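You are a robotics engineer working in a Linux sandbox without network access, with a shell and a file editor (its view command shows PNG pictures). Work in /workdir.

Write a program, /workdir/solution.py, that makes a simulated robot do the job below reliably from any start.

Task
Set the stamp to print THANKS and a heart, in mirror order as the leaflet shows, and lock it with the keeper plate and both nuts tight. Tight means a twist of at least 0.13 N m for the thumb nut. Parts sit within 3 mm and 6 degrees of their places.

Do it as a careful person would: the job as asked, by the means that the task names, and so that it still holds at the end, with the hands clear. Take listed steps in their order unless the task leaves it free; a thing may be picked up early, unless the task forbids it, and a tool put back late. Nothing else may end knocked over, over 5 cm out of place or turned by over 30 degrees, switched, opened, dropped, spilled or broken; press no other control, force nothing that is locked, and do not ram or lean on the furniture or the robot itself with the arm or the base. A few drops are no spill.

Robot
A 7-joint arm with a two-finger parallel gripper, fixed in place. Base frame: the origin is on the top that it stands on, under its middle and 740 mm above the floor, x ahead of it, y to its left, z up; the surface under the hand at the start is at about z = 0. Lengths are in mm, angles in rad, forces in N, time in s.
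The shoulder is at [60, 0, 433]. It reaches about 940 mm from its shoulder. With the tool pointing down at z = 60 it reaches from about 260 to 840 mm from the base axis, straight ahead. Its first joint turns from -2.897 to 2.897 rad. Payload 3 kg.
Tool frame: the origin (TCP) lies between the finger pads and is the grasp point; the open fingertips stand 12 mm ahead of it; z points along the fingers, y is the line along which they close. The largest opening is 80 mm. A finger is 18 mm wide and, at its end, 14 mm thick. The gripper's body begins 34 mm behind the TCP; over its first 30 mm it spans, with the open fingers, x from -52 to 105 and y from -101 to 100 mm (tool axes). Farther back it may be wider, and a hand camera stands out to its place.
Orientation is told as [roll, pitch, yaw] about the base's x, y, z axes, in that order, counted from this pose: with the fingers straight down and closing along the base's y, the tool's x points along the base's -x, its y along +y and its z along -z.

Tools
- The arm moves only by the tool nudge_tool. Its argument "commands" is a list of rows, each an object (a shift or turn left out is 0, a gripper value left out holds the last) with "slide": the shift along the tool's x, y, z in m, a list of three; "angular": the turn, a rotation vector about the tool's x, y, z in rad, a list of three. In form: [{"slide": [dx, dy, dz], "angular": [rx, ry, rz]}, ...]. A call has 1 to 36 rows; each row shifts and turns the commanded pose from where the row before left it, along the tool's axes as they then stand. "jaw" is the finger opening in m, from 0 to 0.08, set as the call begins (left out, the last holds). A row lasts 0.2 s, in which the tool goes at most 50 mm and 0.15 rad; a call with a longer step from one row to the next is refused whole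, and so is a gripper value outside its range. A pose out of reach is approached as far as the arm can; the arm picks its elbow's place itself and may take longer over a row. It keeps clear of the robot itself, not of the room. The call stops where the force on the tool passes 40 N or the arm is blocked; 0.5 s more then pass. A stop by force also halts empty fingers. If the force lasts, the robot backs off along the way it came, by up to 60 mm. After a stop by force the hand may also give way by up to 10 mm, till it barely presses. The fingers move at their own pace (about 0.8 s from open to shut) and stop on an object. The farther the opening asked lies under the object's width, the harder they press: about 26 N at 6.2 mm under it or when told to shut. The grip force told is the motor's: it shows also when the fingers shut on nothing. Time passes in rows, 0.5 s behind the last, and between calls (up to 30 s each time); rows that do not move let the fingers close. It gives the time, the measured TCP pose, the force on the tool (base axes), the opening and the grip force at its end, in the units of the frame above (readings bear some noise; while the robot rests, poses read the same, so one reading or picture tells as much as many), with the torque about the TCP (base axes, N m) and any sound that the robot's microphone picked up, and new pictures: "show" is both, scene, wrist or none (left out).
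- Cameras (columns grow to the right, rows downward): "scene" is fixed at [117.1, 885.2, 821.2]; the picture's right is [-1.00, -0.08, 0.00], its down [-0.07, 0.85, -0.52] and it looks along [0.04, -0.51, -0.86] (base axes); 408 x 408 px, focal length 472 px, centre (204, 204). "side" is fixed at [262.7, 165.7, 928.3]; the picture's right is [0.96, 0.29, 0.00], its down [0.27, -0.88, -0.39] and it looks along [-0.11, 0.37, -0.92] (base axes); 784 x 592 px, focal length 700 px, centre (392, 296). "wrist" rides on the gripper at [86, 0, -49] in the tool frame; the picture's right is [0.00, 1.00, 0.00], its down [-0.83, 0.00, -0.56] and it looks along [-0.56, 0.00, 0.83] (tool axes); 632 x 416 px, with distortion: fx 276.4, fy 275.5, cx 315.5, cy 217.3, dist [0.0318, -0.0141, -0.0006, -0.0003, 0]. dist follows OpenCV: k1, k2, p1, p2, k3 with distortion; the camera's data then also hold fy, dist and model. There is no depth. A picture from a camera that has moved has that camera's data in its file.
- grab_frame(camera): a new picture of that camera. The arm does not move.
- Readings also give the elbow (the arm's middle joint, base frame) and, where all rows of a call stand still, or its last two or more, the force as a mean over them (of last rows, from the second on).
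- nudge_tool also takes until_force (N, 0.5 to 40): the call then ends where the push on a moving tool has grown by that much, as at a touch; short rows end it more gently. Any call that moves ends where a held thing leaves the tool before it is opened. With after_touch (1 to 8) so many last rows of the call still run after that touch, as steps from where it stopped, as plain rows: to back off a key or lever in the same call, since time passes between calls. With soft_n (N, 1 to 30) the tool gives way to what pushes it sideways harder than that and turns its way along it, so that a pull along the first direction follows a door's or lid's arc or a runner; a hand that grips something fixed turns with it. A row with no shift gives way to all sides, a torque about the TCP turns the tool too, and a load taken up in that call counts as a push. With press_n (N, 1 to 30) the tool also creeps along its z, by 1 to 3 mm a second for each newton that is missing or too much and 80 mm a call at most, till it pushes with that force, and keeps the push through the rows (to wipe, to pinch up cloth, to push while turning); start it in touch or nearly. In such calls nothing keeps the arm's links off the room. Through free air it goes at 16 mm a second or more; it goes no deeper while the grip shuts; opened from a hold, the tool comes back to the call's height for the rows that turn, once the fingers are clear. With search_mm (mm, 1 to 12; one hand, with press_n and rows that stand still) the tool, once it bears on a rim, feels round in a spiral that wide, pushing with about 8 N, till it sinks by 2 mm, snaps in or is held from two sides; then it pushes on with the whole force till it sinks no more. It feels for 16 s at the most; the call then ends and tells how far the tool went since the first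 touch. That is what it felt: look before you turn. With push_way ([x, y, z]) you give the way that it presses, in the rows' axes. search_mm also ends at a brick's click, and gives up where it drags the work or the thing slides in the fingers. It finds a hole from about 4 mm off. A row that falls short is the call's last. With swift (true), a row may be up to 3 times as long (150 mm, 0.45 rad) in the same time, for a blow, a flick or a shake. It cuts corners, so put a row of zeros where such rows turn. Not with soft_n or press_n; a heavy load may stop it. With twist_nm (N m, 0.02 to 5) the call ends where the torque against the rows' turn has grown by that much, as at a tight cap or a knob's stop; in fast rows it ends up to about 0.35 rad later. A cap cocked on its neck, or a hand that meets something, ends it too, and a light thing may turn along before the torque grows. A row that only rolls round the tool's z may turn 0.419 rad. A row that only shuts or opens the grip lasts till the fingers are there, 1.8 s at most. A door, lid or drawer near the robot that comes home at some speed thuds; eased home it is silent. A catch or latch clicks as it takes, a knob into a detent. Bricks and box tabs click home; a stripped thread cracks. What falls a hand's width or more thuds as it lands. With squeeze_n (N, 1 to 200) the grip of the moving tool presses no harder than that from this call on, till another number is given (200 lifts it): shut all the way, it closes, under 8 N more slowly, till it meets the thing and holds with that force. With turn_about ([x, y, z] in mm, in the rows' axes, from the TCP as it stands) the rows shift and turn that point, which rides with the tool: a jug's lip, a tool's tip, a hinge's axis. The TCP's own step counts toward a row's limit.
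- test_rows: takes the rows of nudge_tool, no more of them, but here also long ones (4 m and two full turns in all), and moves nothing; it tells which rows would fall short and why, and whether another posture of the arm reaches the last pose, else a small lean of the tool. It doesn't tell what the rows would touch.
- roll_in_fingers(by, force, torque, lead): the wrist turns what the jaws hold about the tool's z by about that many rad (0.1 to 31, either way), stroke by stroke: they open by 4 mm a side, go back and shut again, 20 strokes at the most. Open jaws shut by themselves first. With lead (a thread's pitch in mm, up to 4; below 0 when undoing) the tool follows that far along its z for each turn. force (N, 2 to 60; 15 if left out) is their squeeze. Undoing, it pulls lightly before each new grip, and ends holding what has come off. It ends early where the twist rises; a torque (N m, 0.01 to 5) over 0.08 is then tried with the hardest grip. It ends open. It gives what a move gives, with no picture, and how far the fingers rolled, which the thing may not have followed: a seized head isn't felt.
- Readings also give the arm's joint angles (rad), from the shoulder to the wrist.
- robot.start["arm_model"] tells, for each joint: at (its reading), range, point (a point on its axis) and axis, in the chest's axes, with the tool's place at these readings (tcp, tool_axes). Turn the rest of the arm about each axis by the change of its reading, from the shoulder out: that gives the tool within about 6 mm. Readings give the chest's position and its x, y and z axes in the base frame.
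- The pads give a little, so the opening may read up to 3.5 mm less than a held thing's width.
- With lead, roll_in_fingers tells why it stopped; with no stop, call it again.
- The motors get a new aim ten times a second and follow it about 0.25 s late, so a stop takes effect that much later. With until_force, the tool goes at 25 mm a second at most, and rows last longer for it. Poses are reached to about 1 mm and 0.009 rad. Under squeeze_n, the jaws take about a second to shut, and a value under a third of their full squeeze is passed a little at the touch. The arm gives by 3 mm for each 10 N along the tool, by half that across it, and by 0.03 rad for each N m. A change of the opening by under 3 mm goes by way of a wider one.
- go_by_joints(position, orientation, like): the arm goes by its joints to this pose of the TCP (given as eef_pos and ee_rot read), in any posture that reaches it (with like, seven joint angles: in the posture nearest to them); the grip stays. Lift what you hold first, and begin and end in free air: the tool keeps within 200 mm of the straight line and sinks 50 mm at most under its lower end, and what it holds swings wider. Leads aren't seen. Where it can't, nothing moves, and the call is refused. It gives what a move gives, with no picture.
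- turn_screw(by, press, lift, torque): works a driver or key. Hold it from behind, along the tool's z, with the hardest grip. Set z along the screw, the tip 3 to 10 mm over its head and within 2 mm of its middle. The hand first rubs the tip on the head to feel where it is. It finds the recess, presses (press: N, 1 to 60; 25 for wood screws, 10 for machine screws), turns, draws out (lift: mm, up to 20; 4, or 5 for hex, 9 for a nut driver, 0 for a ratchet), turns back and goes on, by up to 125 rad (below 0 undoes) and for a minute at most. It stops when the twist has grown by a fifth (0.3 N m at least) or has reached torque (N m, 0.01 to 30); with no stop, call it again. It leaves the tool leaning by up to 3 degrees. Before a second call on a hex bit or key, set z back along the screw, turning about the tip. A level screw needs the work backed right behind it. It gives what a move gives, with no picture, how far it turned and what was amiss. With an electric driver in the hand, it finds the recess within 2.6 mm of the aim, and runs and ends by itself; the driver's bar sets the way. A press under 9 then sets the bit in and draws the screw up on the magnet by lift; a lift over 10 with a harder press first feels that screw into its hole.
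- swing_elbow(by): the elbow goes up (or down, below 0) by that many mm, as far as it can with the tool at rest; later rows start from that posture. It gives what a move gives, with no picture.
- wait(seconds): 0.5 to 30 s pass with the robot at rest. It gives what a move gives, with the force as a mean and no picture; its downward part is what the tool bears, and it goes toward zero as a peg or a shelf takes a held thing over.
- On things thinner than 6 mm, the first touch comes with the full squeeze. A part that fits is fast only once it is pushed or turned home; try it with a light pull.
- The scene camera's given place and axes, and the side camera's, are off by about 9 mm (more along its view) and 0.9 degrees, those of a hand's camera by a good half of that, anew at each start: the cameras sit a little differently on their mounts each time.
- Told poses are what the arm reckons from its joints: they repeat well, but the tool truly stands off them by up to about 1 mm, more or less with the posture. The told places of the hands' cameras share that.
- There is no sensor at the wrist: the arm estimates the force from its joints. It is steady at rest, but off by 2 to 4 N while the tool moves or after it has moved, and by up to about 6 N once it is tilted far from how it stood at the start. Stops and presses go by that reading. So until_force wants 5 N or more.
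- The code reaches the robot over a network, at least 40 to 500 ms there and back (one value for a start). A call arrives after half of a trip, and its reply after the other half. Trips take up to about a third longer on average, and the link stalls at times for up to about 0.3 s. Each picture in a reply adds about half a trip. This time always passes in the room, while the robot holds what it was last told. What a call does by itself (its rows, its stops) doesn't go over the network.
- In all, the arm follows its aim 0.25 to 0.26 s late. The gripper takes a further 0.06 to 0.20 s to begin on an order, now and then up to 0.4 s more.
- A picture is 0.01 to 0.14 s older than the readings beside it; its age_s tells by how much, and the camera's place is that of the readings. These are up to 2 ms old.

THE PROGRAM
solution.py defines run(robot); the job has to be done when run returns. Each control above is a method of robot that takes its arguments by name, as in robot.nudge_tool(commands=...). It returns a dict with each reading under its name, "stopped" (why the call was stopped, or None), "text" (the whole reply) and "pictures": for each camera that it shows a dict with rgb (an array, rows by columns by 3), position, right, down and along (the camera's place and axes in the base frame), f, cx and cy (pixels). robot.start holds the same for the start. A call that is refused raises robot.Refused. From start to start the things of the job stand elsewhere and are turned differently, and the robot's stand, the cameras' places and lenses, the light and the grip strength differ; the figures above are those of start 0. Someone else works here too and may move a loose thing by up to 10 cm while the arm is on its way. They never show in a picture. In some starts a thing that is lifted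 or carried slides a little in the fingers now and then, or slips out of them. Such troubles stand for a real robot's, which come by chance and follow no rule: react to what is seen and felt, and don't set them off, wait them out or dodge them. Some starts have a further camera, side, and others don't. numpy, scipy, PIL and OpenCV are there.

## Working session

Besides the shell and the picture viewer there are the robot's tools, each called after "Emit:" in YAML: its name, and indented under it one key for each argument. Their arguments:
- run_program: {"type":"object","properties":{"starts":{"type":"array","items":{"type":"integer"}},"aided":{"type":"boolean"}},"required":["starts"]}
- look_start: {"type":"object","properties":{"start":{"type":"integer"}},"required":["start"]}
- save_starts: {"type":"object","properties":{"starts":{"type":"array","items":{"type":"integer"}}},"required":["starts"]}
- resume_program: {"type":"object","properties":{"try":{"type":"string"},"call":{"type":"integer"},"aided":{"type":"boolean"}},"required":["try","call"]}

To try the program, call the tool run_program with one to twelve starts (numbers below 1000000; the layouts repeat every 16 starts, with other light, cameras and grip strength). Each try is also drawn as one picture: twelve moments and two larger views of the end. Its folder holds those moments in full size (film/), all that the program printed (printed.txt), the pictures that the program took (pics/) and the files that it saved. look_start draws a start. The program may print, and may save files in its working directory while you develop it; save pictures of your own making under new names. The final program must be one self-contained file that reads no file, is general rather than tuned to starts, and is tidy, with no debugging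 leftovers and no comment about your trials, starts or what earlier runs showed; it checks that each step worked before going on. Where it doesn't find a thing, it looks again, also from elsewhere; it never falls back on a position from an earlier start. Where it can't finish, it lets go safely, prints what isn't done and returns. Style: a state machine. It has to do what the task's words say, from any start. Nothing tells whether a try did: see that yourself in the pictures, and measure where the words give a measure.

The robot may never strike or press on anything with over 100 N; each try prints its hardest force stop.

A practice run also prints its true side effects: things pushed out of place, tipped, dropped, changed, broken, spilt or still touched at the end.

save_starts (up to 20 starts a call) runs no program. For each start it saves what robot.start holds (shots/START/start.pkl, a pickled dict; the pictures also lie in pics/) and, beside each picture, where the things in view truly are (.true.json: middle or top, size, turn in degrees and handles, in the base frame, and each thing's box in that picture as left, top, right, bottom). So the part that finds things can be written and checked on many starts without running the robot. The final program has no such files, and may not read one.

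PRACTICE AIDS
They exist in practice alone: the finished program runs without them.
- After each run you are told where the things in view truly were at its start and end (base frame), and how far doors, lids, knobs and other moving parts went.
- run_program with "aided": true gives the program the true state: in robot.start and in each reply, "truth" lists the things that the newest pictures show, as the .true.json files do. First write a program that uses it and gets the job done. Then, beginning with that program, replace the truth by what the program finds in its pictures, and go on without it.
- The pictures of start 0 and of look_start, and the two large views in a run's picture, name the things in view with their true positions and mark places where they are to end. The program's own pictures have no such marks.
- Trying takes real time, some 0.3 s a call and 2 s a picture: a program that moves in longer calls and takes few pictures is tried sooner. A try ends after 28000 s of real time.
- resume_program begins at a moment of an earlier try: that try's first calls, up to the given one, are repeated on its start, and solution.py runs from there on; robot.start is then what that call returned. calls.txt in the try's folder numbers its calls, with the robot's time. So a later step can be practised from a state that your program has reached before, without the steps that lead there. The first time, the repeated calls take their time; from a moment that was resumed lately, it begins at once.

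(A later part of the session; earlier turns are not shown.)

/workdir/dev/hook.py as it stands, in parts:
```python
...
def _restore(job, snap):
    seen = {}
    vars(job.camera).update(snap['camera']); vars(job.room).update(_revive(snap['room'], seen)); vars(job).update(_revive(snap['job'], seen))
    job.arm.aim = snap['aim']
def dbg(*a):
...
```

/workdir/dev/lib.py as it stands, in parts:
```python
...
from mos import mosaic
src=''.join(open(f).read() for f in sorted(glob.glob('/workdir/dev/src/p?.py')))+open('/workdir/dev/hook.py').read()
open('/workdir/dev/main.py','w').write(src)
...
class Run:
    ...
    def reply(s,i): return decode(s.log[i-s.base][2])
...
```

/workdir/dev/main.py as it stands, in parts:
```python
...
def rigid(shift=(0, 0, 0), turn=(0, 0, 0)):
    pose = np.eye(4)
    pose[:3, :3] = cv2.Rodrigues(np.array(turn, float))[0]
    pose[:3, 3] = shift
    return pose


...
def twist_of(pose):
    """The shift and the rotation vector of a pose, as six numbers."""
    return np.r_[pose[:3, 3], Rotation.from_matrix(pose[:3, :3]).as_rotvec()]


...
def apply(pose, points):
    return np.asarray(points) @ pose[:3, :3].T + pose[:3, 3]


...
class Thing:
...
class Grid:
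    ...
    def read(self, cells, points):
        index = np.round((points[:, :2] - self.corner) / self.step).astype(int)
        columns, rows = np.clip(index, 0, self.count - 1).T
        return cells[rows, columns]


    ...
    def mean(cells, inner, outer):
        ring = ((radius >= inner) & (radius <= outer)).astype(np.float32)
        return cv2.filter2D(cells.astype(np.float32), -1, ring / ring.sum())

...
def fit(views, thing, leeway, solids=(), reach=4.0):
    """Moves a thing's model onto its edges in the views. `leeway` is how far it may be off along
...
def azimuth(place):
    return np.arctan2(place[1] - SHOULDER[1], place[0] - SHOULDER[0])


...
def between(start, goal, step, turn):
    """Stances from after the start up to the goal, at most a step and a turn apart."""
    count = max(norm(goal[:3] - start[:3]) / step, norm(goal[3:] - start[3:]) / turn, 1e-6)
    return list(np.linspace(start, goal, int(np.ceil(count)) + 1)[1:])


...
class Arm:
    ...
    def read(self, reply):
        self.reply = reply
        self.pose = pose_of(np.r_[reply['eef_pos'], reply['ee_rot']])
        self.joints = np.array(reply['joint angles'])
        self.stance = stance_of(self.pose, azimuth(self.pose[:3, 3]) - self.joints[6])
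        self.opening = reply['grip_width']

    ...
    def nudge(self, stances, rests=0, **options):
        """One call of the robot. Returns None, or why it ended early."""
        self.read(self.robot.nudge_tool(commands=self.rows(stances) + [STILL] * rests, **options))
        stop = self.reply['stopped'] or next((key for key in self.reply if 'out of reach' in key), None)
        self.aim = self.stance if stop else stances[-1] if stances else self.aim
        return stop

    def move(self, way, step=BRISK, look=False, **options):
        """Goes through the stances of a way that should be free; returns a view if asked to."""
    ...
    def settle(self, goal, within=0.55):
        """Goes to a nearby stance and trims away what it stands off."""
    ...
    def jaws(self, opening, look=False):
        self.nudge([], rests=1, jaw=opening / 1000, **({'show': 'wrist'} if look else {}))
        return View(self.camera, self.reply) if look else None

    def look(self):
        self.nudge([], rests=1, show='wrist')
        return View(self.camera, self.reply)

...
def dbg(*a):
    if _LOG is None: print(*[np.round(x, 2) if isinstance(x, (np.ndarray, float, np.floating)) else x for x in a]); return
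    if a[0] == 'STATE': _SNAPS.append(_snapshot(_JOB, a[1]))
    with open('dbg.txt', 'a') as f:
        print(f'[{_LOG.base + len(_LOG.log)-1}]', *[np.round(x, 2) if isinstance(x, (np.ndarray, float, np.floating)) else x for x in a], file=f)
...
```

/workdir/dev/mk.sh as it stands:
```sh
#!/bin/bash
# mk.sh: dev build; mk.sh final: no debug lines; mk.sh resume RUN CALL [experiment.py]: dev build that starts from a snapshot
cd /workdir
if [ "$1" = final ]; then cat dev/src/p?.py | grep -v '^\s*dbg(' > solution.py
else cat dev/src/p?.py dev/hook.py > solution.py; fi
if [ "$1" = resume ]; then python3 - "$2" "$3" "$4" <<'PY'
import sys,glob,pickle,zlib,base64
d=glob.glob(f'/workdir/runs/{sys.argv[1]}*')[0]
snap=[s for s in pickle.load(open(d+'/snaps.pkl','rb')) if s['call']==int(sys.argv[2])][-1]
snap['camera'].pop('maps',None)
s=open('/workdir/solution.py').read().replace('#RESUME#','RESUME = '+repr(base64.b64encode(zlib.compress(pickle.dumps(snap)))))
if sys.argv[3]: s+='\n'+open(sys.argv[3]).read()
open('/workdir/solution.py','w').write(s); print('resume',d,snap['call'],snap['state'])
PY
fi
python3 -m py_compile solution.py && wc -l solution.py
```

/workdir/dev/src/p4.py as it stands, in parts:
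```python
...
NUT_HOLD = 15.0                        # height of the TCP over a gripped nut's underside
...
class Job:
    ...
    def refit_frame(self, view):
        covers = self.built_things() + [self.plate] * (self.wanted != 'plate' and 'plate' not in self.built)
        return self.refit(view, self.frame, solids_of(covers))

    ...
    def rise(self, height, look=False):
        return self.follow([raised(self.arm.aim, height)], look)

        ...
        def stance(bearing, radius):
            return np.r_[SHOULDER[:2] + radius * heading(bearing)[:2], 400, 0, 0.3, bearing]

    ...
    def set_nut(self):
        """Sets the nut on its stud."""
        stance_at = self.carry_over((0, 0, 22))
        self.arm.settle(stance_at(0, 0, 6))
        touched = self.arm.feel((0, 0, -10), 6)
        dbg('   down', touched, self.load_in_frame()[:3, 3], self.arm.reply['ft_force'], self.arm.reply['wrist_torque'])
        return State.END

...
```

Emit:
run_program:
  starts: [13]

```text
start 13: the program ran to its end; ended at 309 s after 178 calls; force stops 0; side effects: ts nut0 is still touched; picture: runs/009_start13/film.png
truly, at the start (base frame, mm): stamp frame middle [506.0, 245.0, 14.0], turned 5.0 degrees; letter t block middle [355.0, 368.0, 13.0], turned 129.0 degrees; letter h block middle [700.0, 309.0, 13.0], turned -146.0 degrees; letter a block middle [444.0, 75.0, 13.0], turned 31.0 degrees; letter n block middle [791.0, 169.0, 13.0], turned 40.0 degrees; letter k block middle [518.0, 344.0, 13.0], turned -123.0 degrees; letter s block middle [614.0, 361.0, 13.0], turned 98.0 degrees; heart block middle [347.0, 289.0, 13.0], turned 78.0 degrees; keeper plate middle [490.0, 154.0, 15.0], turned 0.0 degrees; thumb nut middle [340.0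, 240.0, 6.0], turned -133.0 degrees; thumb nut middle [681.0, 158.0, 6.0], turned -42.0 degrees; plate rest middle [490.0, 154.0, 6.0], turned 0.0 degrees
truly, at the end (base frame, mm): stamp frame middle [506.0, 245.0, 14.0], turned 5.0 degrees; letter t block middle [561.0, 249.0, 21.0], turned 4.0 degrees; letter h block middle [543.0, 248.0, 21.0], turned 4.0 degrees; letter a block middle [525.0, 246.0, 21.0], turned 4.0 degrees; letter n block middle [507.0, 245.0, 21.0], turned -175.0 degrees; letter k block middle [489.0, 243.0, 21.0], turned 5.0 degrees; letter s block middle [471.0, 242.0, 21.0], turned 4.0 degrees; heart block middle [453.0, 241.0, 21.0], turned 5.0 degrees; keeper plate middle [507.0, 245.0, 17.0], turned 4.0 degrees; thumb nut middle [606.0, 253.0, 30.0], turned -128.0 degrees; thumb nut middle [681.0, 158.0, 6.0], turned -42.0 degrees; plate rest middle [490.0, 155.0, 6.0], turned 0.0 degrees; leaflet middle [436.0, 521.0, 133.0], turned 2.0 degrees
```

```bash
cd /workdir; d=runs/009*; grep -v "measure\|row\|refit" $d/dbg.txt | tail -52 | cut -c1-150; grep "row" $d/dbg.txt | tail -7
```

```text
[97]    load [ 0.55 -0.16  0.87  0.09  0.9   0.06] 0.91 21.7
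[98]    above [-1.18 -0.51 16.5 ] -0.08
[99]    down True [-1.44  0.26  8.8 ] [-0.7, -2.1, 2.3]
[101]    slid [ 0.91 -0.48  9.3 ] [-1.0, -1.5, 0.2]
[103] STATE CHOOSE N 188.1
[103] STATE APPROACH K 188.1
[104]    grip [519.55 346.43  21.04  -0.    -0.     0.99] True 39.7 0.0 3
[105] STATE GRIP K 193.1
[109]    shut [-0.08 -0.76 -0.45  0.    0.    0.  ] 21.7 24.6
[109] STATE SET_BLOCK K 200.1
[111]    load [ 0.48 -0.11  0.97  0.03  1.06 -0.02] 0.86 21.7
[113]    above [-19.2   -0.27  17.11] 0.16
[114]    down True [-18.21  -0.33   9.01] [0.8, -1.4, 1.3]
[117]    slid [-17.21  -0.43   9.61] [0.9, -0.4, -0.1]
[119] STATE CHOOSE K 215.4
[119] STATE APPROACH S 215.4
[120]    grip [613.6  360.02  21.05  -0.    -0.     1.72] True 39.7 0.0 3
[121] STATE GRIP S 219.3
[128]    shut [ 0.17 -0.57 -0.04 -0.   -0.    0.01] 21.7 24.0
[128] STATE SET_BLOCK S 229.8
[130]    load [ 0.06  0.17 -0.94 -0.06  1.1   0.02] 0.8 21.7
[133]    above [-37.45   0.45  16.71] 0.13
[134]    down True [-37.84   0.58   8.31] [-0.6, -1.0, 1.8]
[136]    slid [-35.1   -0.24   9.41] [-1.7, -0.4, 1.3]
[138] STATE CHOOSE S 244.1
[138] STATE APPROACH heart 244.1
[139]    grip [345.29 287.29  21.05   0.     0.     1.36] True 39.7 0.0 3
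[140] STATE GRIP heart 247.9
[144]    shut [-0.1  -0.26 -0.65 -0.   -0.   -0.  ] 21.7 23.7
[144] STATE SET_BLOCK heart 254.8
[146]    load [-0.18  0.19  0.74 -0.05  0.5  -0.01] 0.78 21.7
[150]    above [-53.96  -0.51  35.96] -0.07
[151]    down True [-53.93  -0.11   8.46] [0.9, 0.2, 1.8]
[151]    slid [-53.93  -0.11   8.46] [0.9, 0.2, 1.8]
[153] STATE CHOOSE heart 269.6
[153] STATE APPROACH plate 269.6
[154]    grip [489.88 153.87  24.54   0.     0.    -0.  ] True 60 0.0 3
[155] STATE GRIP plate 272.3
[159]    shut [ 0.16  0.31 -0.24 -0.   -0.    0.  ] 43.3 24.0
[159] STATE SET_PLATE plate 279.6
[161]    load [-0.6   0.28  0.14 -0.08 -0.21 -0.01] 0.87 43.3
[163]    above [ 0.27 -0.1  35.64] -0.15
[164]    down True [ 0.27 -0.2  14.24] [-0.2, -0.6, 0.7] [0.15, -0.02, 0.1]
[168]    plate [ 0.12 -0.11 13.05 -0.18 -0.7  -0.24] 0.91
[168] STATE CHOOSE plate 292.1
[168] STATE APPROACH nut 292.1
[169]    grip [339.86 239.22  15.04   0.    -0.    -0.  ] True 38 0.0 3
[170] STATE GRIP nut 294.7
[174]    shut [-0.7   0.08 -0.04  0.   -0.    0.  ] 21.3 23.9
[174] STATE SET_NUT nut 301.8
[176]    load [-0.05  0.14 -0.07 -0.02  0.46 -0.  ] 0.9 21.3
[178]    down True [100.54  -0.39  24.63] [1.4, -2.1, 1.8] [0.37, 0.13, 0.05]
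[153]    row T [56.41  0.19  8.  ] -0.05 0.99
[153]    row H [38.19  0.39  8.  ] 0.39 0.97
[153]    row A [20.06 -0.12  8.  ] 0.14 0.95
[153]    row N [ 2.01 -0.23  8.  ] 0.16 0.94
[153]    row K [-16.36  -0.16   8.  ] 0.27 0.95
[153]    row S [-34.65  -0.24   8.  ] 0.06 0.97
[153]    row heart [-54.02  -0.18   8.  ] 0.29 0.78
```

View /workdir/runs/009_start13/film.png

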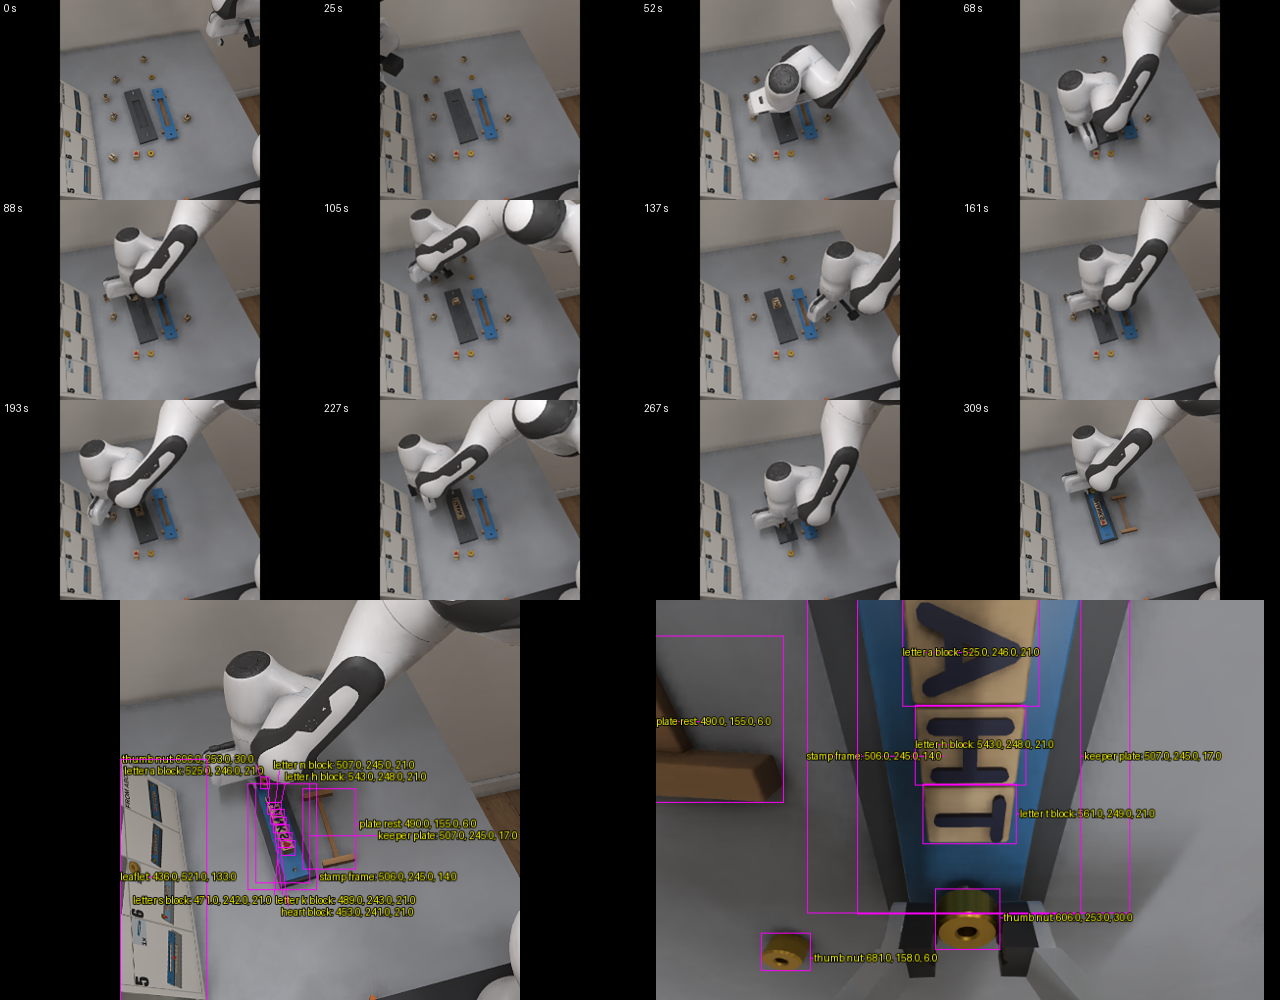

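```bash
cd /workdir; cat > dev/x1.py <<'EOF'
def experiment(job):
    arm = job.arm
    job.set_nut()
    for k in range(4):
        r = job.robot.roll_in_fingers(by=31, force=15, torque=0.2, lead=1.0)
        arm.read(r); arm.aim = arm.stance
        dbg('roll', r['text'])
        if 'twist' in r['text'] or r['stopped']: break
    v = job.rise(50, look=True)
    job.held = None
    job.refit_frame(v)
    seen = fit([v], Thing('nut', job.frame.pose @ rigid((job.stud, 0, 20))), (0.3, 0.3, 3, .01, .01, .01), reach=7)
    dbg('nut', twist_of(inv(job.frame.pose) @ seen.pose), seen.support)
EOF
dev/mk.sh resume 009 174 dev/x1.py
```

```text
resume /workdir/runs/009_start13 174 SET_NUT
1584 solution.py
```

Emit:
resume_program:
  try: "009_start13"
  call: 174

```text
start 13: the program ran to its end; ended at 479 s after 9 calls; force stops 0; side effects: none; picture: runs/010_start13/film.png
truly, at the start (base frame, mm): stamp frame middle [506.0, 245.0, 14.0], turned 5.0 degrees; letter t block middle [355.0, 368.0, 13.0], turned 129.0 degrees; letter h block middle [700.0, 309.0, 13.0], turned -146.0 degrees; letter a block middle [444.0, 75.0, 13.0], turned 31.0 degrees; letter n block middle [791.0, 169.0, 13.0], turned 40.0 degrees; letter k block middle [518.0, 344.0, 13.0], turned -123.0 degrees; letter s block middle [614.0, 361.0, 13.0], turned 98.0 degrees; heart block middle [347.0, 289.0, 13.0], turned 78.0 degrees; keeper plate middle [490.0, 154.0, 15.0], turned 0.0 degrees; thumb nut middle [340.0, 240.0, 6.0], turned -133.0 degrees; thumb nut middle [681.0, 158.0, 6.0], turned -42.0 degrees; plate rest middle [490.0, 154.0, 6.0], turned 0.0 degrees
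truly, at the end (base frame, mm): stamp frame middle [506.0, 245.0, 14.0], turned 5.0 degrees; letter t block middle [561.0, 250.0, 21.0], turned 5.0 degrees; letter h block middle [543.0, 248.0, 21.0], turned 5.0 degrees; letter a block middle [525.0, 246.0, 21.0], turned 5.0 degrees; letter n block middle [507.0, 245.0, 21.0], turned -175.0 degrees; letter k block middle [489.0, 244.0, 21.0], turned 5.0 degrees; letter s block middle [471.0, 242.0, 21.0], turned 4.0 degrees; heart block middle [452.0, 241.0, 21.0], turned 5.0 degrees; keeper plate middle [506.0, 245.0, 16.0], turned 4.0 degrees; thumb nut middle [606.0, 253.0, 24.0], turned 108.0 degrees; thumb nut middle [681.0, 158.0, 6.0], turned -42.0 degrees; plate rest middle [490.0, 155.0, 6.0], turned 0.0 degrees; leaflet middle [436.0, 521.0, 133.0], turned 2.0 degrees
```

```bash
cd /workdir; d=runs/010*; cat $d/dbg.txt | cut -c1-330; cat $d/calls.txt | tail -9; cd dev; python3 - <<'EOF'
import pickle
L=pickle.load(open('/workdir/runs/010_start13/log.pkl','rb'))
for n,k,r in L:
    if n.startswith('roll'): print({a:b for a,b in r.items() if a not in('text','pictures','chest axes','joint angles')})
EOF
```

```text
[176]    load [-0.05  0.14 -0.06 -0.02  0.53  0.  ] 0.92 21.3
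[176]    refit frame [-0.08  0.09  0.    0.    0.   -0.08] 1.0
[179]    down True [100.4    0.12  24.74] [1.9, -1.8, -2.5] [0.24, 0.01, 0.01]
[180] roll clock: 371.7
eef_pos: [605.8, 253.1, 39.2]
ee_rot: [0.003, -0.01, -1.86]
ft_force: [0.2, -1.2, 1.1]
mean force: [0.17, -1.46, 0.91]
wrist_torque: [0.31, 0.0, 0.04]
grip_width: 33.8
grip_force: 0.1
joint angles: [0.754, 0.915, -0.286, 1.864, 0.524, 0.442, 1.955]
elbow: [294.0, 188.1, 563.0]
chest position: [0.2, -0.1, 433.1]
chest axes: [[1.0, 0.0, 0.0], [0.0, 1.0, 0.0], [0.0, 0.0, 1.0]]
fingers rolled: 17.628
strokes: 7
[181] roll clock: 431.4
eef_pos: [605.5, 253.1, 36.8]
ee_rot: [-0.002, 0.002, -1.878]
ft_force: [1.1, -1.5, 1.1]
mean force: [0.95, -1.49, 1.06]
wrist_torque: [0.32, 0.04, -0.02]
grip_width: 31.5
grip_force: 0.1
joint angles: [0.775, 0.927, -0.307, 1.855, 0.593, 0.452, 1.92]
elbow: [292.1, 192.1, 560.0]
chest position: [0.2, -0.1, 433.1]
chest axes: [[1.0, 0.0, 0.0], [0.0, 1.0, 0.0], [0.0, 0.0, 1.0]]
fingers rolled: 15.708
strokes: 6
[182] roll clock: 477.7
eef_pos: [605.3, 253.0, 35.6]
ee_rot: [-0.001, 0.017, -0.126]
ft_force: [-1.3, -0.9, 1.5]
mean force: [-1.37, -0.54, 1.45]
wrist_torque: [0.25, -0.1, 0.02]
grip_width: 31.9
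grip_force: 0.0
joint angles: [0.461, 0.885, -0.023, 1.874, 0.065, 0.4, 0.511]
elbow: [326.9, 130.2, 569.0]
chest position: [0.2, -0.1, 433.1]
chest axes: [[1.0, 0.0, 0.0], [0.0, 1.0, 0.0], [0.0, 0.0, 1.0]]
fingers rolled: 8.709
strokes: 5
stopped: the twist at the wrist rose to the torque asked for
[183]    refit frame [-0.87 -0.1  -0.    0.    0.    0.05] 1.0
[183] nut [100.1    0.    19.13  -0.     0.    -0.  ] 1.0
175 301.9 s test_rows
176 305.9 s nudge_tool
177 307.3 s nudge_tool
178 308.4 s nudge_tool
179 310.0 s nudge_tool
180 371.7 s roll_in_fingers
181 431.4 s roll_in_fingers
182 477.7 s roll_in_fingers
183 479.2 s nudge_tool
{'stopped': None, 'clock': 371.7, 'eef_pos': [605.8, 253.1, 39.2], 'ee_rot': [0.003, -0.01, -1.86], 'ft_force': [0.2, -1.2, 1.1], 'mean force': [0.17, -1.46, 0.91], 'wrist_torque': [0.31, 0.0, 0.04], 'grip_width': 33.8, 'grip_force': 0.1, 'elbow': [294.0, 188.1, 563.0], 'chest position': [0.2, -0.1, 433.1], 'fingers rolled': 17.628, 'strokes': 7}
{'stopped': None, 'clock': 431.4, 'eef_pos': [605.5, 253.1, 36.8], 'ee_rot': [-0.002, 0.002, -1.878], 'ft_force': [1.1, -1.5, 1.1], 'mean force': [0.95, -1.49, 1.06], 'wrist_torque': [0.32, 0.04, -0.02], 'grip_width': 31.5, 'grip_force': 0.1, 'elbow': [292.1, 192.1, 560.0], 'chest position': [0.2, -0.1, 433.1], 'fingers rolled': 15.708, 'strokes': 6}
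{'stopped': 'the twist at the wrist rose to the torque asked for', 'clock': 477.7, 'eef_pos': [605.3, 253.0, 35.6], 'ee_rot': [-0.001, 0.017, -0.126], 'ft_force': [-1.3, -0.9, 1.5], 'mean force': [-1.37, -0.54, 1.45], 'wrist_torque': [0.25, -0.1, 0.02], 'grip_width': 31.9, 'grip_force': 0.0, 'elbow': [326.9, 130.2, 569.0], 'chest position': [0.2, -0.1, 433.1], 'fingers rolled': 8.709, 'strokes': 5}
```

```bash
cd /workdir; python3 - <<'EOF'
p='/workdir/dev/mk.sh'; s=open(p).read()
s=s.replace("if s['call']==int(sys.argv[2])][-1]","if s['call']<=int(sys.argv[2])][-1]\nif snap['call']!=int(sys.argv[2]): snap['call']=int(sys.argv[2]); snap['aim']=None")
open(p,'w').write(s)
p='/workdir/dev/hook.py'; s=open(p).read()
s=s.replace("    job.arm.aim = snap['aim']","    if snap['aim'] is not None: job.arm.aim = snap['aim']")
open(p,'w').write(s)
EOF
cat > dev/x2.py <<'EOF'
def experiment(job):
    arm = job.arm; job.held = None
    def rep(tag):
        r = arm.reply; dbg(tag, r['ee_rot'][2], r['eef_pos'], r['wrist_torque'], r.get('mean force'), r['grip_width'], r['grip_force'], r['stopped'])
    goal = np.r_[apply(job.frame.pose, (job.stud, 0, 19 + NUT_HOLD)), 0, 0, arm.stance[5] + 1.0]
    arm.settle(goal); rep('open')
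    arm.nudge([], rests=1, jaw=0, squeeze_n=200); rep('shut')
    arm.nudge([], rests=3); rep('shut')
    for k in range(16):
        arm.nudge([arm.aim - (0, 0, 0, 0, 0, 0.04)], rests=2); rep(k)
    arm.jaws(33); rep('open')
    v = job.rise(50, look=True)
    job.refit_frame(v)
EOF
dev/mk.sh resume 009 182 dev/x2.py
```

```text
resume /workdir/runs/009_start13 182 SET_NUT
1584 solution.py
```

Emit:
resume_program:
  try: "010_start13"
  call: 182

```text
start 13: the program ran to its end; ended at 507 s after 22 calls; force stops 0; side effects: none; picture: runs/011_start13/film.png
truly, at the start (base frame, mm): stamp frame middle [506.0, 245.0, 14.0], turned 5.0 degrees; letter t block middle [355.0, 368.0, 13.0], turned 129.0 degrees; letter h block middle [700.0, 309.0, 13.0], turned -146.0 degrees; letter a block middle [444.0, 75.0, 13.0], turned 31.0 degrees; letter n block middle [791.0, 169.0, 13.0], turned 40.0 degrees; letter k block middle [518.0, 344.0, 13.0], turned -123.0 degrees; letter s block middle [614.0, 361.0, 13.0], turned 98.0 degrees; heart block middle [347.0, 289.0, 13.0], turned 78.0 degrees; keeper plate middle [490.0, 154.0, 15.0], turned 0.0 degrees; thumb nut middle [340.0, 240.0, 6.0], turned -133.0 degrees; thumb nut middle [681.0, 158.0, 6.0], turned -42.0 degrees; plate rest middle [490.0, 154.0, 6.0], turned 0.0 degrees
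truly, at the end (base frame, mm): stamp frame middle [506.0, 245.0, 14.0], turned 5.0 degrees; letter t block middle [561.0, 250.0, 21.0], turned 4.0 degrees; letter h block middle [543.0, 248.0, 21.0], turned 4.0 degrees; letter a block middle [525.0, 247.0, 21.0], turned 4.0 degrees; letter n block middle [507.0, 245.0, 21.0], turned -176.0 degrees; letter k block middle [489.0, 244.0, 21.0], turned 5.0 degrees; letter s block middle [471.0, 242.0, 21.0], turned 4.0 degrees; heart block middle [452.0, 241.0, 21.0], turned 5.0 degrees; keeper plate middle [506.0, 245.0, 16.0], turned 4.0 degrees; thumb nut middle [606.0, 253.0, 24.0], turned 100.0 degrees; thumb nut middle [681.0, 158.0, 6.0], turned -42.0 degrees; plate rest middle [490.0, 155.0, 6.0], turned 0.0 degrees; leaflet middle [436.0, 521.0, 133.0], turned 2.0 degrees
```

```bash
cd /workdir; d=runs/011*; cat $d/dbg.txt | cut -c1-200
```

```text
[184] open 0.88 [605.6, 253.1, 34.2] [0.15, -0.22, 0.1] None 31.9 0.1 None
[185] shut 0.88 [605.6, 253.2, 34.2] [0.2, -0.16, 0.1] [-1.56, -0.19, 0.08] 20.5 23.8 None
[186] shut 0.87 [605.6, 253.2, 34.2] [0.31, 0.03, -0.07] [-1.2, 0.06, 0.29] 20.5 24.3 None
[187] 0 0.84 [605.6, 253.3, 34.2] [0.33, -0.19, -0.13] [-0.63, -1.88, -0.37] 20.1 23.9 None
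[188] 1 0.79 [605.6, 253.2, 34.2] [0.21, -0.03, -0.02] [-0.83, -0.82, -0.09] 20.1 23.9 None
[189] 2 0.76 [605.5, 253.1, 34.1] [0.37, 0.14, -0.17] [-0.17, -1.33, -0.46] 19.8 24.2 None
[190] 3 0.72 [605.6, 253.2, 34.1] [0.21, 0.06, 0.07] [0.69, -2.17, 1.35] 19.8 24.1 None
[191] 4 0.68 [605.6, 253.2, 34.1] [0.24, -0.03, 0.11] [1.08, -2.36, 0.28] 19.8 24.2 None
[192] 5 0.64 [605.6, 253.2, 34.1] [0.56, 0.15, 0.21] [1.07, -2.57, 1.6] 19.8 23.7 None
[193] 6 0.6 [605.6, 253.2, 34.1] [0.32, -0.03, 0.32] [0.45, -1.77, 1.95] 19.8 23.8 None
[194] 7 0.56 [605.6, 253.2, 34.1] [0.52, 0.1, 0.19] [0.45, -2.14, 0.85] 19.8 23.7 None
[195] 8 0.52 [605.7, 253.2, 34.1] [0.28, -0.02, 0.4] [0.25, -1.61, 0.6] 20.1 24.0 None
[196] 9 0.48 [605.7, 253.2, 34.1] [0.36, -0.21, 0.22] [-0.62, -1.95, 1.32] 20.1 24.4 None
[197] 10 0.44 [605.7, 253.2, 34.0] [0.46, 0.01, 0.22] [-0.14, -2.51, 2.63] 20.5 24.0 None
[198] 11 0.4 [605.8, 253.2, 34.0] [0.43, 0.07, 0.32] [1.04, -4.0, 2.25] 20.5 23.6 None
[199] 12 0.36 [605.8, 253.2, 34.0] [0.47, 0.07, 0.14] [0.89, -3.51, 1.37] 20.5 24.1 None
[200] 13 0.32 [605.8, 253.1, 34.0] [0.31, -0.03, 0.18] [0.03, -3.11, 1.12] 20.9 23.9 None
[201] 14 0.28 [605.8, 253.1, 34.0] [0.37, -0.21, 0.29] [-0.19, -2.66, 0.51] 20.9 24.2 None
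[202] 15 0.24 [605.8, 253.1, 34.0] [0.37, -0.19, 0.24] [-0.47, -2.62, 1.09] 20.9 23.8 None
[203] open 0.24 [605.8, 253.1, 33.9] [0.31, -0.23, 0.1] [-0.56, -2.05, 0.55] 33.1 0.0 None
[204]    refit frame [-0.6   0.06  0.    0.   -0.   -0.16] 0.98
```

```bash
cd /workdir; cat > dev/x3.py <<'EOF'
def experiment(job):
    arm = job.arm
    def rep(tag):
        r = arm.reply; dbg(tag, r['clock'], r['ee_rot'][2], r['eef_pos'], r['wrist_torque'][2], r['ft_force'], r['grip_width'], r['grip_force'], (r['stopped'] or '')[:60])
    job.set_nut()
    az = azimuth(arm.stance); lo, hi = az - 1.4, az + 2.8
    height = 25.0
    for k in range(14):
        a = arm.aim
        b = np.r_[a[:2], max(a[2] - (a[5] - lo) / 6.283, 19 + NUT_HOLD), a[3:5], lo]
        arm.nudge([], rests=1, jaw=0, squeeze_n=10)
        stop = arm.nudge(between(a, b, 5, 0.3), twist_nm=0.15); rep('turned')
        arm.jaws(31); job.held = None
        top = np.r_[apply(job.frame.pose, (job.stud, 0, height + NUT_HOLD)), 0, 0, hi]
        arm.nudge(between(arm.aim, np.r_[arm.aim[:5], hi], 5, 0.4), rests=1)
        v = arm.look()
        job.refit_frame(v)
        seen = fit([v], Thing('nut', job.frame.pose @ rigid((job.stud, 0, height))), (0.3, 0.3, 3, .01, .01, .01), reach=5)
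        t = twist_of(inv(job.frame.pose) @ seen.pose); dbg('nut', t[:3], seen.support); height = t[2]
        arm.settle(np.r_[apply(job.frame.pose, (job.stud, 0, max(height, 19) + NUT_HOLD)), 0, 0, hi])
        if height < 19.2: break
    for k in range(4): arm.read(job.robot.wait(seconds=3)); rep('wait')
    arm.nudge([], rests=1, jaw=0, squeeze_n=200); rep('shut')
    for k in range(5):
        arm.nudge(between(arm.aim, arm.aim - (0, 0, 0, 0, 0, 0.2), 1, 0.05), rests=1); rep(k)
        for _ in range(2): arm.read(job.robot.wait(seconds=2)); rep('wait')
    arm.jaws(33); rep('open')
    v = job.rise(50, look=True)
    job.refit_frame(v)
EOF
dev/mk.sh resume 009 174 dev/x3.py
```

```text
resume /workdir/runs/009_start13 174 SET_NUT
1600 solution.py
```

Emit:
resume_program:
  try: "009_start13"
  call: 174

```text
start 13: the program ran to its end; ended at 538 s after 120 calls; force stops 0; side effects: none; picture: runs/012_start13/film.png
truly, at the start (base frame, mm): stamp frame middle [506.0, 245.0, 14.0], turned 5.0 degrees; letter t block middle [355.0, 368.0, 13.0], turned 129.0 degrees; letter h block middle [700.0, 309.0, 13.0], turned -146.0 degrees; letter a block middle [444.0, 75.0, 13.0], turned 31.0 degrees; letter n block middle [791.0, 169.0, 13.0], turned 40.0 degrees; letter k block middle [518.0, 344.0, 13.0], turned -123.0 degrees; letter s block middle [614.0, 361.0, 13.0], turned 98.0 degrees; heart block middle [347.0, 289.0, 13.0], turned 78.0 degrees; keeper plate middle [490.0, 154.0, 15.0], turned 0.0 degrees; thumb nut middle [340.0, 240.0, 6.0], turned -133.0 degrees; thumb nut middle [681.0, 158.0, 6.0], turned -42.0 degrees; plate rest middle [490.0, 154.0, 6.0], turned 0.0 degrees
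truly, at the end (base frame, mm): stamp frame middle [507.0, 245.0, 14.0], turned 4.0 degrees; letter t block middle [562.0, 249.0, 21.0], turned 4.0 degrees; letter h block middle [544.0, 247.0, 21.0], turned 4.0 degrees; letter a block middle [526.0, 246.0, 21.0], turned 4.0 degrees; letter n block middle [508.0, 245.0, 21.0], turned -176.0 degrees; letter k block middle [490.0, 243.0, 21.0], turned 4.0 degrees; letter s block middle [471.0, 242.0, 21.0], turned 4.0 degrees; heart block middle [453.0, 241.0, 21.0], turned 4.0 degrees; keeper plate middle [507.0, 245.0, 16.0], turned 4.0 degrees; thumb nut middle [606.0, 252.0, 24.0], turned -142.0 degrees; thumb nut middle [681.0, 158.0, 6.0], turned -42.0 degrees; plate rest middle [490.0, 155.0, 6.0], turned 0.0 degrees; leaflet middle [436.0, 521.0, 133.0], turned 2.0 degrees
```

```bash
cd /workdir; d=runs/012*; cat $d/dbg.txt | cut -c1-200
```

```text
[176]    load [-0.18  0.2  -0.1  -0.02  0.95  0.  ] 0.88 20.5
[176]    refit frame [ 0.08 -0.13  0.    0.   -0.   -0.06] 1.0
[180]    down True [100.43   0.31  24.9 ] [0.8, -1.4, 0.5] [0.29, -0.02, 0.05]
[182] turned 313.9 -0.96 [605.7, 253.6, 39.8] 0.03 [1.1, 1.3, 0.6] 20.1 8.6 
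[185]    refit frame [ 0.22 -0.39  0.    0.   -0.    0.2 ] 0.86
[185] nut [99.91 -0.03 25.1 ] 0.98
[188] turned 326.1 -0.97 [605.9, 253.2, 39.7] 0.02 [0.6, -1.0, 0.5] 20.1 8.2 
[191]    refit frame [-0.1   0.22  0.    0.   -0.   -0.19] 0.72
[191] nut [99.96 -0.04 24.6 ] 1.0
[197] turned 339.3 2.11 [606.2, 252.7, 39.1] -0.04 [0.6, -0.4, 0.8] 21.3 9.2 stopped in row 6: the torque grew by the amount asked; the c
[200]    refit frame [-0.16 -0.18  0.    0.   -0.    0.02] 0.91
[200] nut [99.96 -0.03 24.15] 0.98
[203] turned 352.3 -0.97 [605.9, 253.0, 38.6] -0.02 [2.3, -1.2, -1.8] 20.9 9.0 
[206]    refit frame [ 0.3   0.29 -0.    0.    0.   -0.1 ] 0.88
[206] nut [99.9  -0.05 23.56] 0.96
[210] turned 367.0 -0.97 [605.8, 253.1, 38.5] -0.02 [-3.4, -0.6, 0.6] 20.1 9.0 
[213]    refit frame [-0.37 -0.12 -0.   -0.    0.   -0.04] 0.76
[213] nut [100.    -0.03  22.66] 0.98
[217] turned 381.4 -0.96 [606.0, 252.6, 37.3] 0.04 [2.2, 0.0, -2.3] 20.1 9.1 
[220]    refit frame [-0.18 -0.17 -0.    0.   -0.    0.01] 0.91
[220] nut [99.99 -0.07 22.08] 0.96
[224] turned 396.4 -0.96 [606.1, 252.6, 36.9] 0.0 [2.0, -0.1, -0.4] 20.1 8.7 
[227]    refit frame [ 0.2  -0.05 -0.    0.    0.   -0.05] 0.76
[227] nut [99.99 -0.02 21.31] 1.0
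[231] turned 410.4 -0.96 [606.0, 252.9, 36.8] -0.01 [1.2, -0.9, 0.0] 20.1 8.7 
[234]    refit frame [ 0.13 -0.28  0.    0.   -0.    0.04] 0.76
[234] nut [100.    -0.05  20.89] 1.0
[240] turned 425.2 2.14 [606.4, 252.3, 35.6] 0.04 [0.3, -0.9, 0.7] 21.3 9.3 stopped in row 5: the torque grew by the amount asked; the c
[243]    refit frame [ 0.25  0.21 -0.   -0.    0.   -0.11] 0.78
[243] nut [99.94 -0.08 20.76] 0.98
[246] turned 437.4 -0.96 [606.3, 252.3, 35.2] 0.06 [1.1, 0.9, 1.3] 21.3 9.3 
[249]    refit frame [-0.16  0.07 -0.   -0.    0.   -0.04] 0.75
[249] nut [99.97 -0.1  20.  ] 0.98
[253] turned 452.8 -0.96 [606.2, 252.6, 34.3] 0.1 [1.2, -0.7, -0.2] 20.1 8.3 
[256]    refit frame [ 0.26 -0.15 -0.    0.    0.    0.14] 0.78
[256] nut [99.94 -0.08 19.48] 0.92
[262] turned 468.6 0.38 [606.5, 252.5, 35.2] 0.16 [-0.7, -1.9, 0.3] 20.5 8.4 stopped in row 12: the torque grew by the amount asked; the 
[265]    refit frame [ 0.3  -0.08 -0.    0.    0.    0.03] 0.77
[265] nut [99.9  -0.02 19.24] 0.92
[268] turned 477.9 1.96 [606.6, 252.3, 33.6] 0.19 [0.2, 0.1, 1.0] 20.5 10.0 stopped in row 5: the torque grew by the amount asked; the c
[271]    refit frame [-0.67 -0.04  0.    0.   -0.   -0.08] 0.77
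[271] nut [99.99 -0.02 18.9 ] 1.0
[273] wait 486.6 -3.05 [606.1, 252.0, 34.1] 0.06 [-1.1, -0.3, 0.5] 31.5 0.0 
[274] wait 490.3 -3.05 [606.1, 252.0, 34.1] 0.06 [-0.9, -0.9, 0.8] 31.5 0.1 
[275] wait 494.1 -3.05 [606.1, 252.0, 34.1] 0.08 [-0.7, -1.1, 1.3] 31.5 0.1 
[276] wait 497.8 -3.05 [606.1, 252.0, 34.1] 0.08 [-1.1, -1.4, 1.4] 31.5 0.0 
[277] shut 498.9 -3.05 [606.0, 252.1, 34.2] 0.1 [-1.3, -2.8, 2.9] 21.3 23.8 
[278] 0 500.8 3.04 [605.9, 252.2, 34.1] 0.1 [-0.5, -1.1, 0.3] 20.5 24.3 
[279] wait 503.4 3.03 [605.9, 252.2, 34.1] 0.06 [-1.2, -1.6, 1.2] 20.5 24.8 
[280] wait 506.1 3.03 [605.9, 252.2, 34.1] 0.05 [-1.6, -2.6, 1.1] 20.5 24.2 
[281] 1 508.0 2.84 [605.7, 252.3, 34.0] 0.07 [-0.2, -2.1, 0.3] 19.8 24.2 
[282] wait 510.9 2.84 [605.7, 252.3, 34.0] 0.05 [0.0, -1.1, -0.5] 19.8 23.5 
[283] wait 513.5 2.83 [605.7, 252.3, 34.0] 0.14 [1.0, -1.3, -0.5] 19.8 23.9 
[284] 2 515.5 2.64 [605.6, 252.3, 33.9] 0.28 [1.0, 1.9, 1.4] 19.8 24.1 
[285] wait 518.2 2.64 [605.6, 252.2, 33.9] 0.11 [2.2, 2.3, 0.9] 19.8 24.1 
[286] wait 520.9 2.64 [605.6, 252.2, 33.9] 0.11 [0.8, 1.6, 1.6] 19.8 23.8 
[287] 3 522.8 2.43 [605.8, 252.2, 33.9] 0.29 [0.6, 0.6, 2.2] 20.5 24.3 
[288] wait 525.5 2.43 [605.8, 252.2, 33.9] 0.34 [0.0, 0.0, 1.1] 20.5 23.8 
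[289] wait 528.1 2.43 [605.8, 252.2, 33.9] 0.26 [0.2, -0.6, 0.7] 20.5 24.2 
[290] 4 530.1 2.23 [605.9, 252.2, 33.9] 0.2 [2.0, 2.2, 2.0] 21.3 24.1 
[291] wait 532.8 2.23 [605.9, 252.2, 33.9] 0.07 [2.2, 2.3, 2.1] 21.3 24.1 
[292] wait 535.5 2.23 [605.9, 252.2, 33.9] 0.12 [1.9, 1.8, 2.5] 21.3 24.1 
[293] open 537.0 2.23 [605.9, 252.1, 33.8] 0.09 [0.5, -1.5, 1.8] 33.1 0.0 
[294]    refit frame [-0.54 -0.06 -0.01 -0.   -0.   -0.33] 0.77
```

```bash
cd /workdir; cat > dev/x4.py <<'EOF'
def experiment(job):
    arm = job.arm; job.held = None
    def rep(tag, n=6):
        T = []
        for _ in range(n): arm.read(job.robot.wait(seconds=0.5)); T.append(arm.reply['wrist_torque'][2])
        r = job.robot.grab_frame(camera='wrist')
        t = [(x['centre'], x.get('turn', x.get('yaw'))) for x in r.get('truth', []) if x['name'] in ('thumb nut', 'stamp frame') and x['centre'][2] > 10]
        dbg(tag, arm.reply['ee_rot'][2], np.mean(T), np.std(T), T, arm.opening, t)
        return r
    r = rep('open'); dbg([x for x in r['truth'] if x['name'] == 'thumb nut'])
    arm.nudge([], rests=1, jaw=0, squeeze_n=200); rep('shut')
    for k in range(24):
        arm.nudge([arm.aim - (0, 0, 0, 0, 0, 0.1)]); rep(k)
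    arm.jaws(33); rep('open')
    v = job.rise(50, look=True)
    job.refit_frame(v)
EOF
dev/mk.sh resume 009 272 dev/x4.py
```

```text
resume /workdir/runs/009_start13 272 SET_NUT
1587 solution.py
```

Emit:
resume_program:
  try: "012_start13"
  call: 272
  aided: true

```text
start 13: the program ran to its end; ended at 707 s after 216 calls; force stops 0; side effects: none; picture: runs/013_start13/film.png
truly, at the start (base frame, mm): stamp frame middle [506.0, 245.0, 14.0], turned 5.0 degrees; letter t block middle [355.0, 368.0, 13.0], turned 129.0 degrees; letter h block middle [700.0, 309.0, 13.0], turned -146.0 degrees; letter a block middle [444.0, 75.0, 13.0], turned 31.0 degrees; letter n block middle [791.0, 169.0, 13.0], turned 40.0 degrees; letter k block middle [518.0, 344.0, 13.0], turned -123.0 degrees; letter s block middle [614.0, 361.0, 13.0], turned 98.0 degrees; heart block middle [347.0, 289.0, 13.0], turned 78.0 degrees; keeper plate middle [490.0, 154.0, 15.0], turned 0.0 degrees; thumb nut middle [340.0, 240.0, 6.0], turned -133.0 degrees; thumb nut middle [681.0, 158.0, 6.0], turned -42.0 degrees; plate rest middle [490.0, 154.0, 6.0], turned 0.0 degrees
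truly, at the end (base frame, mm): stamp frame middle [507.0, 244.0, 14.0], turned 4.0 degrees; letter t block middle [562.0, 249.0, 21.0], turned 4.0 degrees; letter h block middle [544.0, 247.0, 21.0], turned 4.0 degrees; letter a block middle [526.0, 246.0, 21.0], turned 4.0 degrees; letter n block middle [508.0, 244.0, 21.0], turned -176.0 degrees; letter k block middle [490.0, 243.0, 21.0], turned 4.0 degrees; letter s block middle [471.0, 242.0, 21.0], turned 4.0 degrees; heart block middle [453.0, 241.0, 21.0], turned 4.0 degrees; keeper plate middle [507.0, 245.0, 16.0], turned 4.0 degrees; thumb nut middle [606.0, 252.0, 24.0], turned -151.0 degrees; thumb nut middle [681.0, 158.0, 6.0], turned -42.0 degrees; plate rest middle [490.0, 155.0, 6.0], turned 0.0 degrees; leaflet middle [436.0, 521.0, 133.0], turned 2.0 degrees
```

```bash
cd /workdir; d=runs/013*; cat $d/dbg.txt | cut -c1-260
```

```text
[279] open 2.24 0.08 0.03 [0.09, 0.14, 0.08, 0.08, 0.06, 0.05] 30.8 [([507.0, 244.0, 14.0], 4.0), ([606.0, 252.0, 24.0], -137.0)]
[279] [{'name': 'thumb nut', 'centre': [606.0, 252.0, 24.0], 'size': [22.0, 22.0, 11.0], 'yaw': -137.0, 'tilt': 0, 'foot_top_z': [19.0, 30.0]}, {'name': 'thumb nut', 'centre': [681.0, 158.0, 6.0], 'size': [22.0, 22.0, 11.0], 'yaw': -42.0, 'tilt': 0, 'foot_top_
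[287] shut 2.25 0.07 0.01 [0.04, 0.07, 0.08, 0.08, 0.07, 0.06] 20.5 [([507.0, 244.0, 14.0], 4.0), ([606.0, 252.0, 24.0], -137.0)]
[295] 0 2.14 -0.0 0.02 [-0.02, 0.01, 0.02, -0.01, 0.02, -0.03] 20.5 [([507.0, 244.0, 14.0], 4.0), ([606.0, 252.0, 24.0], -136.0)]
[303] 1 2.05 0.04 0.02 [0.05, 0.02, 0.05, 0.02, 0.02, 0.06] 19.8 [([507.0, 244.0, 14.0], 4.0), ([606.0, 252.0, 24.0], -135.0)]
[311] 2 1.95 0.09 0.03 [0.15, 0.09, 0.11, 0.08, 0.06, 0.07] 19.4 [([507.0, 244.0, 14.0], 4.0), ([606.0, 252.0, 24.0], -136.0)]
[319] 3 1.85 0.19 0.03 [0.17, 0.19, 0.2, 0.25, 0.15, 0.19] 19.4 [([507.0, 244.0, 14.0], 4.0), ([606.0, 252.0, 24.0], -141.0)]
[327] 4 1.75 0.19 0.07 [0.23, 0.31, 0.19, 0.15, 0.15, 0.1] 19.4 [([507.0, 244.0, 14.0], 4.0), ([606.0, 252.0, 24.0], -145.0)]
[335] 5 1.65 0.3 0.06 [0.39, 0.22, 0.27, 0.37, 0.29, 0.25] 19.8 [([507.0, 244.0, 14.0], 4.0), ([606.0, 252.0, 24.0], -150.0)]
[343] 6 1.55 0.08 0.05 [0.16, 0.13, 0.02, 0.01, 0.09, 0.06] 20.1 [([507.0, 244.0, 14.0], 4.0), ([606.0, 252.0, 24.0], -150.0)]
[351] 7 1.45 0.12 0.07 [0.06, 0.13, 0.01, 0.21, 0.11, 0.18] 20.5 [([507.0, 244.0, 14.0], 4.0), ([606.0, 252.0, 24.0], -151.0)]
[359] 8 1.35 0.18 0.08 [0.25, 0.05, 0.29, 0.13, 0.21, 0.18] 20.9 [([507.0, 244.0, 14.0], 4.0), ([606.0, 252.0, 24.0], -151.0)]
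[367] 9 1.24 -0.05 0.06 [0.08, -0.05, -0.11, -0.1, -0.08, -0.01] 20.9 [([507.0, 244.0, 14.0], 4.0), ([606.0, 252.0, 24.0], -151.0)]
[375] 10 1.14 0.02 0.05 [-0.01, 0.1, 0.0, -0.06, 0.0, 0.07] 20.5 [([507.0, 244.0, 14.0], 4.0), ([606.0, 252.0, 24.0], -150.0)]
[383] 11 1.04 -0.11 0.05 [-0.12, -0.11, -0.06, -0.2, -0.06, -0.13] 19.8 [([507.0, 244.0, 14.0], 4.0), ([606.0, 252.0, 24.0], -149.0)]
[391] 12 0.95 0.08 0.07 [-0.01, 0.13, -0.04, 0.14, 0.15, 0.08] 19.4 [([507.0, 244.0, 14.0], 4.0), ([606.0, 252.0, 24.0], -149.0)]
[399] 13 0.85 0.18 0.04 [0.2, 0.14, 0.19, 0.11, 0.22, 0.19] 19.8 [([507.0, 244.0, 14.0], 4.0), ([606.0, 252.0, 24.0], -150.0)]
[407] 14 0.75 0.15 0.03 [0.16, 0.19, 0.12, 0.17, 0.13, 0.11] 20.1 [([507.0, 244.0, 14.0], 4.0), ([606.0, 252.0, 24.0], -151.0)]
[415] 15 0.65 0.19 0.03 [0.17, 0.23, 0.19, 0.14, 0.21, 0.18] 20.5 [([507.0, 244.0, 14.0], 4.0), ([606.0, 252.0, 24.0], -151.0)]
[423] 16 0.55 0.23 0.05 [0.27, 0.26, 0.23, 0.14, 0.21, 0.28] 20.9 [([507.0, 244.0, 14.0], 4.0), ([606.0, 252.0, 24.0], -151.0)]
[431] 17 0.45 0.0 0.05 [0.04, -0.08, 0.01, 0.03, 0.05, -0.05] 20.9 [([507.0, 244.0, 14.0], 4.0), ([606.0, 252.0, 24.0], -151.0)]
[439] 18 0.34 0.08 0.07 [-0.01, 0.03, 0.07, 0.05, 0.18, 0.18] 20.5 [([507.0, 244.0, 14.0], 4.0), ([606.0, 252.0, 24.0], -151.0)]
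[447] 19 0.24 -0.03 0.04 [0.0, -0.07, -0.06, 0.03, -0.02, -0.06] 19.8 [([507.0, 244.0, 14.0], 4.0), ([606.0, 252.0, 24.0], -150.0)]
[455] 20 0.15 0.04 0.03 [0.09, 0.01, 0.04, 0.05, 0.05, 0.02] 19.4 [([507.0, 244.0, 14.0], 4.0), ([606.0, 252.0, 24.0], -150.0)]
[463] 21 0.05 0.25 0.02 [0.27, 0.2, 0.27, 0.24, 0.25, 0.26] 19.8 [([507.0, 244.0, 14.0], 4.0), ([606.0, 252.0, 24.0], -151.0)]
[471] 22 -0.05 0.1 0.03 [0.11, 0.07, 0.12, 0.15, 0.05, 0.11] 20.1 [([507.0, 244.0, 14.0], 4.0), ([606.0, 252.0, 24.0], -151.0)]
[479] 23 -0.15 0.06 0.05 [0.09, 0.02, -0.02, 0.07, 0.08, 0.15] 20.5 [([507.0, 244.0, 14.0], 4.0), ([606.0, 252.0, 24.0], -151.0)]
[487] open -0.15 -0.0 0.01 [0.0, -0.02, -0.01, 0.0, 0.02, -0.01] 32.7 [([507.0, 244.0, 14.0], 4.0), ([606.0, 252.0, 24.0], -151.0)]
[488]    refit frame [-0.44 -0.51 -0.    0.    0.   -0.5 ] 1.0
```

```bash
cd /workdir; cat > dev/x5.py <<'EOF'
def experiment(job):
    arm = job.arm; job.held = None
    def rep(tag):
        r = job.robot.grab_frame(camera='wrist')
        t = [(x['centre'], x['yaw']) for x in r.get('truth', []) if x['name'] in ('thumb nut', 'stamp frame') and x['centre'][2] > 10]
        dbg(tag, arm.reply['clock'], arm.reply['ee_rot'][2], arm.reply['wrist_torque'][2], arm.opening, t, arm.reply.get('fingers rolled'), arm.reply.get('strokes'), arm.reply['stopped'])
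    arm.nudge([], rests=1, squeeze_n=200)
    for T in (0.1, 0.14, 0.18, 0.22, 0.26, 0.3, 0.4):
        arm.read(job.robot.roll_in_fingers(by=3, force=15, torque=T, lead=1.0)); arm.aim = arm.stance; rep(T)
        arm.settle(np.r_[apply(job.frame.pose, (job.stud, 0, 19 + NUT_HOLD)), 0, 0, arm.aim[5]])
    for speed in (0.2, 0.41):
        arm.move([np.r_[arm.aim[:5], 2.2]])
        arm.nudge([], rests=1, jaw=0, squeeze_n=200)
        arm.nudge(between(arm.aim, arm.aim - (0, 0, 0, 0, 0, 1.6), 1, speed)); rep(('fast', speed))
        arm.jaws(33); rep('open')
    v = job.rise(50, look=True)
    job.refit_frame(v)
EOF
dev/mk.sh resume 009 272 dev/x5.py
```

```text
resume /workdir/runs/009_start13 272 SET_NUT
1588 solution.py
```

Emit:
resume_program:
  try: "012_start13"
  call: 272
  aided: true

```text
start 13: the program ran to its end; ended at 630 s after 35 calls; force stops 0; side effects: none; picture: runs/014_start13/film.png
truly, at the start (base frame, mm): stamp frame middle [506.0, 245.0, 14.0], turned 5.0 degrees; letter t block middle [355.0, 368.0, 13.0], turned 129.0 degrees; letter h block middle [700.0, 309.0, 13.0], turned -146.0 degrees; letter a block middle [444.0, 75.0, 13.0], turned 31.0 degrees; letter n block middle [791.0, 169.0, 13.0], turned 40.0 degrees; letter k block middle [518.0, 344.0, 13.0], turned -123.0 degrees; letter s block middle [614.0, 361.0, 13.0], turned 98.0 degrees; heart block middle [347.0, 289.0, 13.0], turned 78.0 degrees; keeper plate middle [490.0, 154.0, 15.0], turned 0.0 degrees; thumb nut middle [340.0, 240.0, 6.0], turned -133.0 degrees; thumb nut middle [681.0, 158.0, 6.0], turned -42.0 degrees; plate rest middle [490.0, 154.0, 6.0], turned 0.0 degrees
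truly, at the end (base frame, mm): stamp frame middle [506.0, 244.0, 14.0], turned 4.0 degrees; letter t block middle [561.0, 248.0, 21.0], turned 4.0 degrees; letter h block middle [543.0, 247.0, 21.0], turned 4.0 degrees; letter a block middle [525.0, 245.0, 21.0], turned 4.0 degrees; letter n block middle [507.0, 244.0, 21.0], turned -176.0 degrees; letter k block middle [489.0, 243.0, 21.0], turned 4.0 degrees; letter s block middle [471.0, 242.0, 21.0], turned 4.0 degrees; heart block middle [453.0, 241.0, 21.0], turned 4.0 degrees; keeper plate middle [507.0, 244.0, 16.0], turned 3.0 degrees; thumb nut middle [606.0, 251.0, 24.0], turned -151.0 degrees; thumb nut middle [681.0, 158.0, 6.0], turned -42.0 degrees; plate rest middle [490.0, 155.0, 6.0], turned 0.0 degrees; leaflet middle [436.0, 521.0, 133.0], turned 2.0 degrees
```

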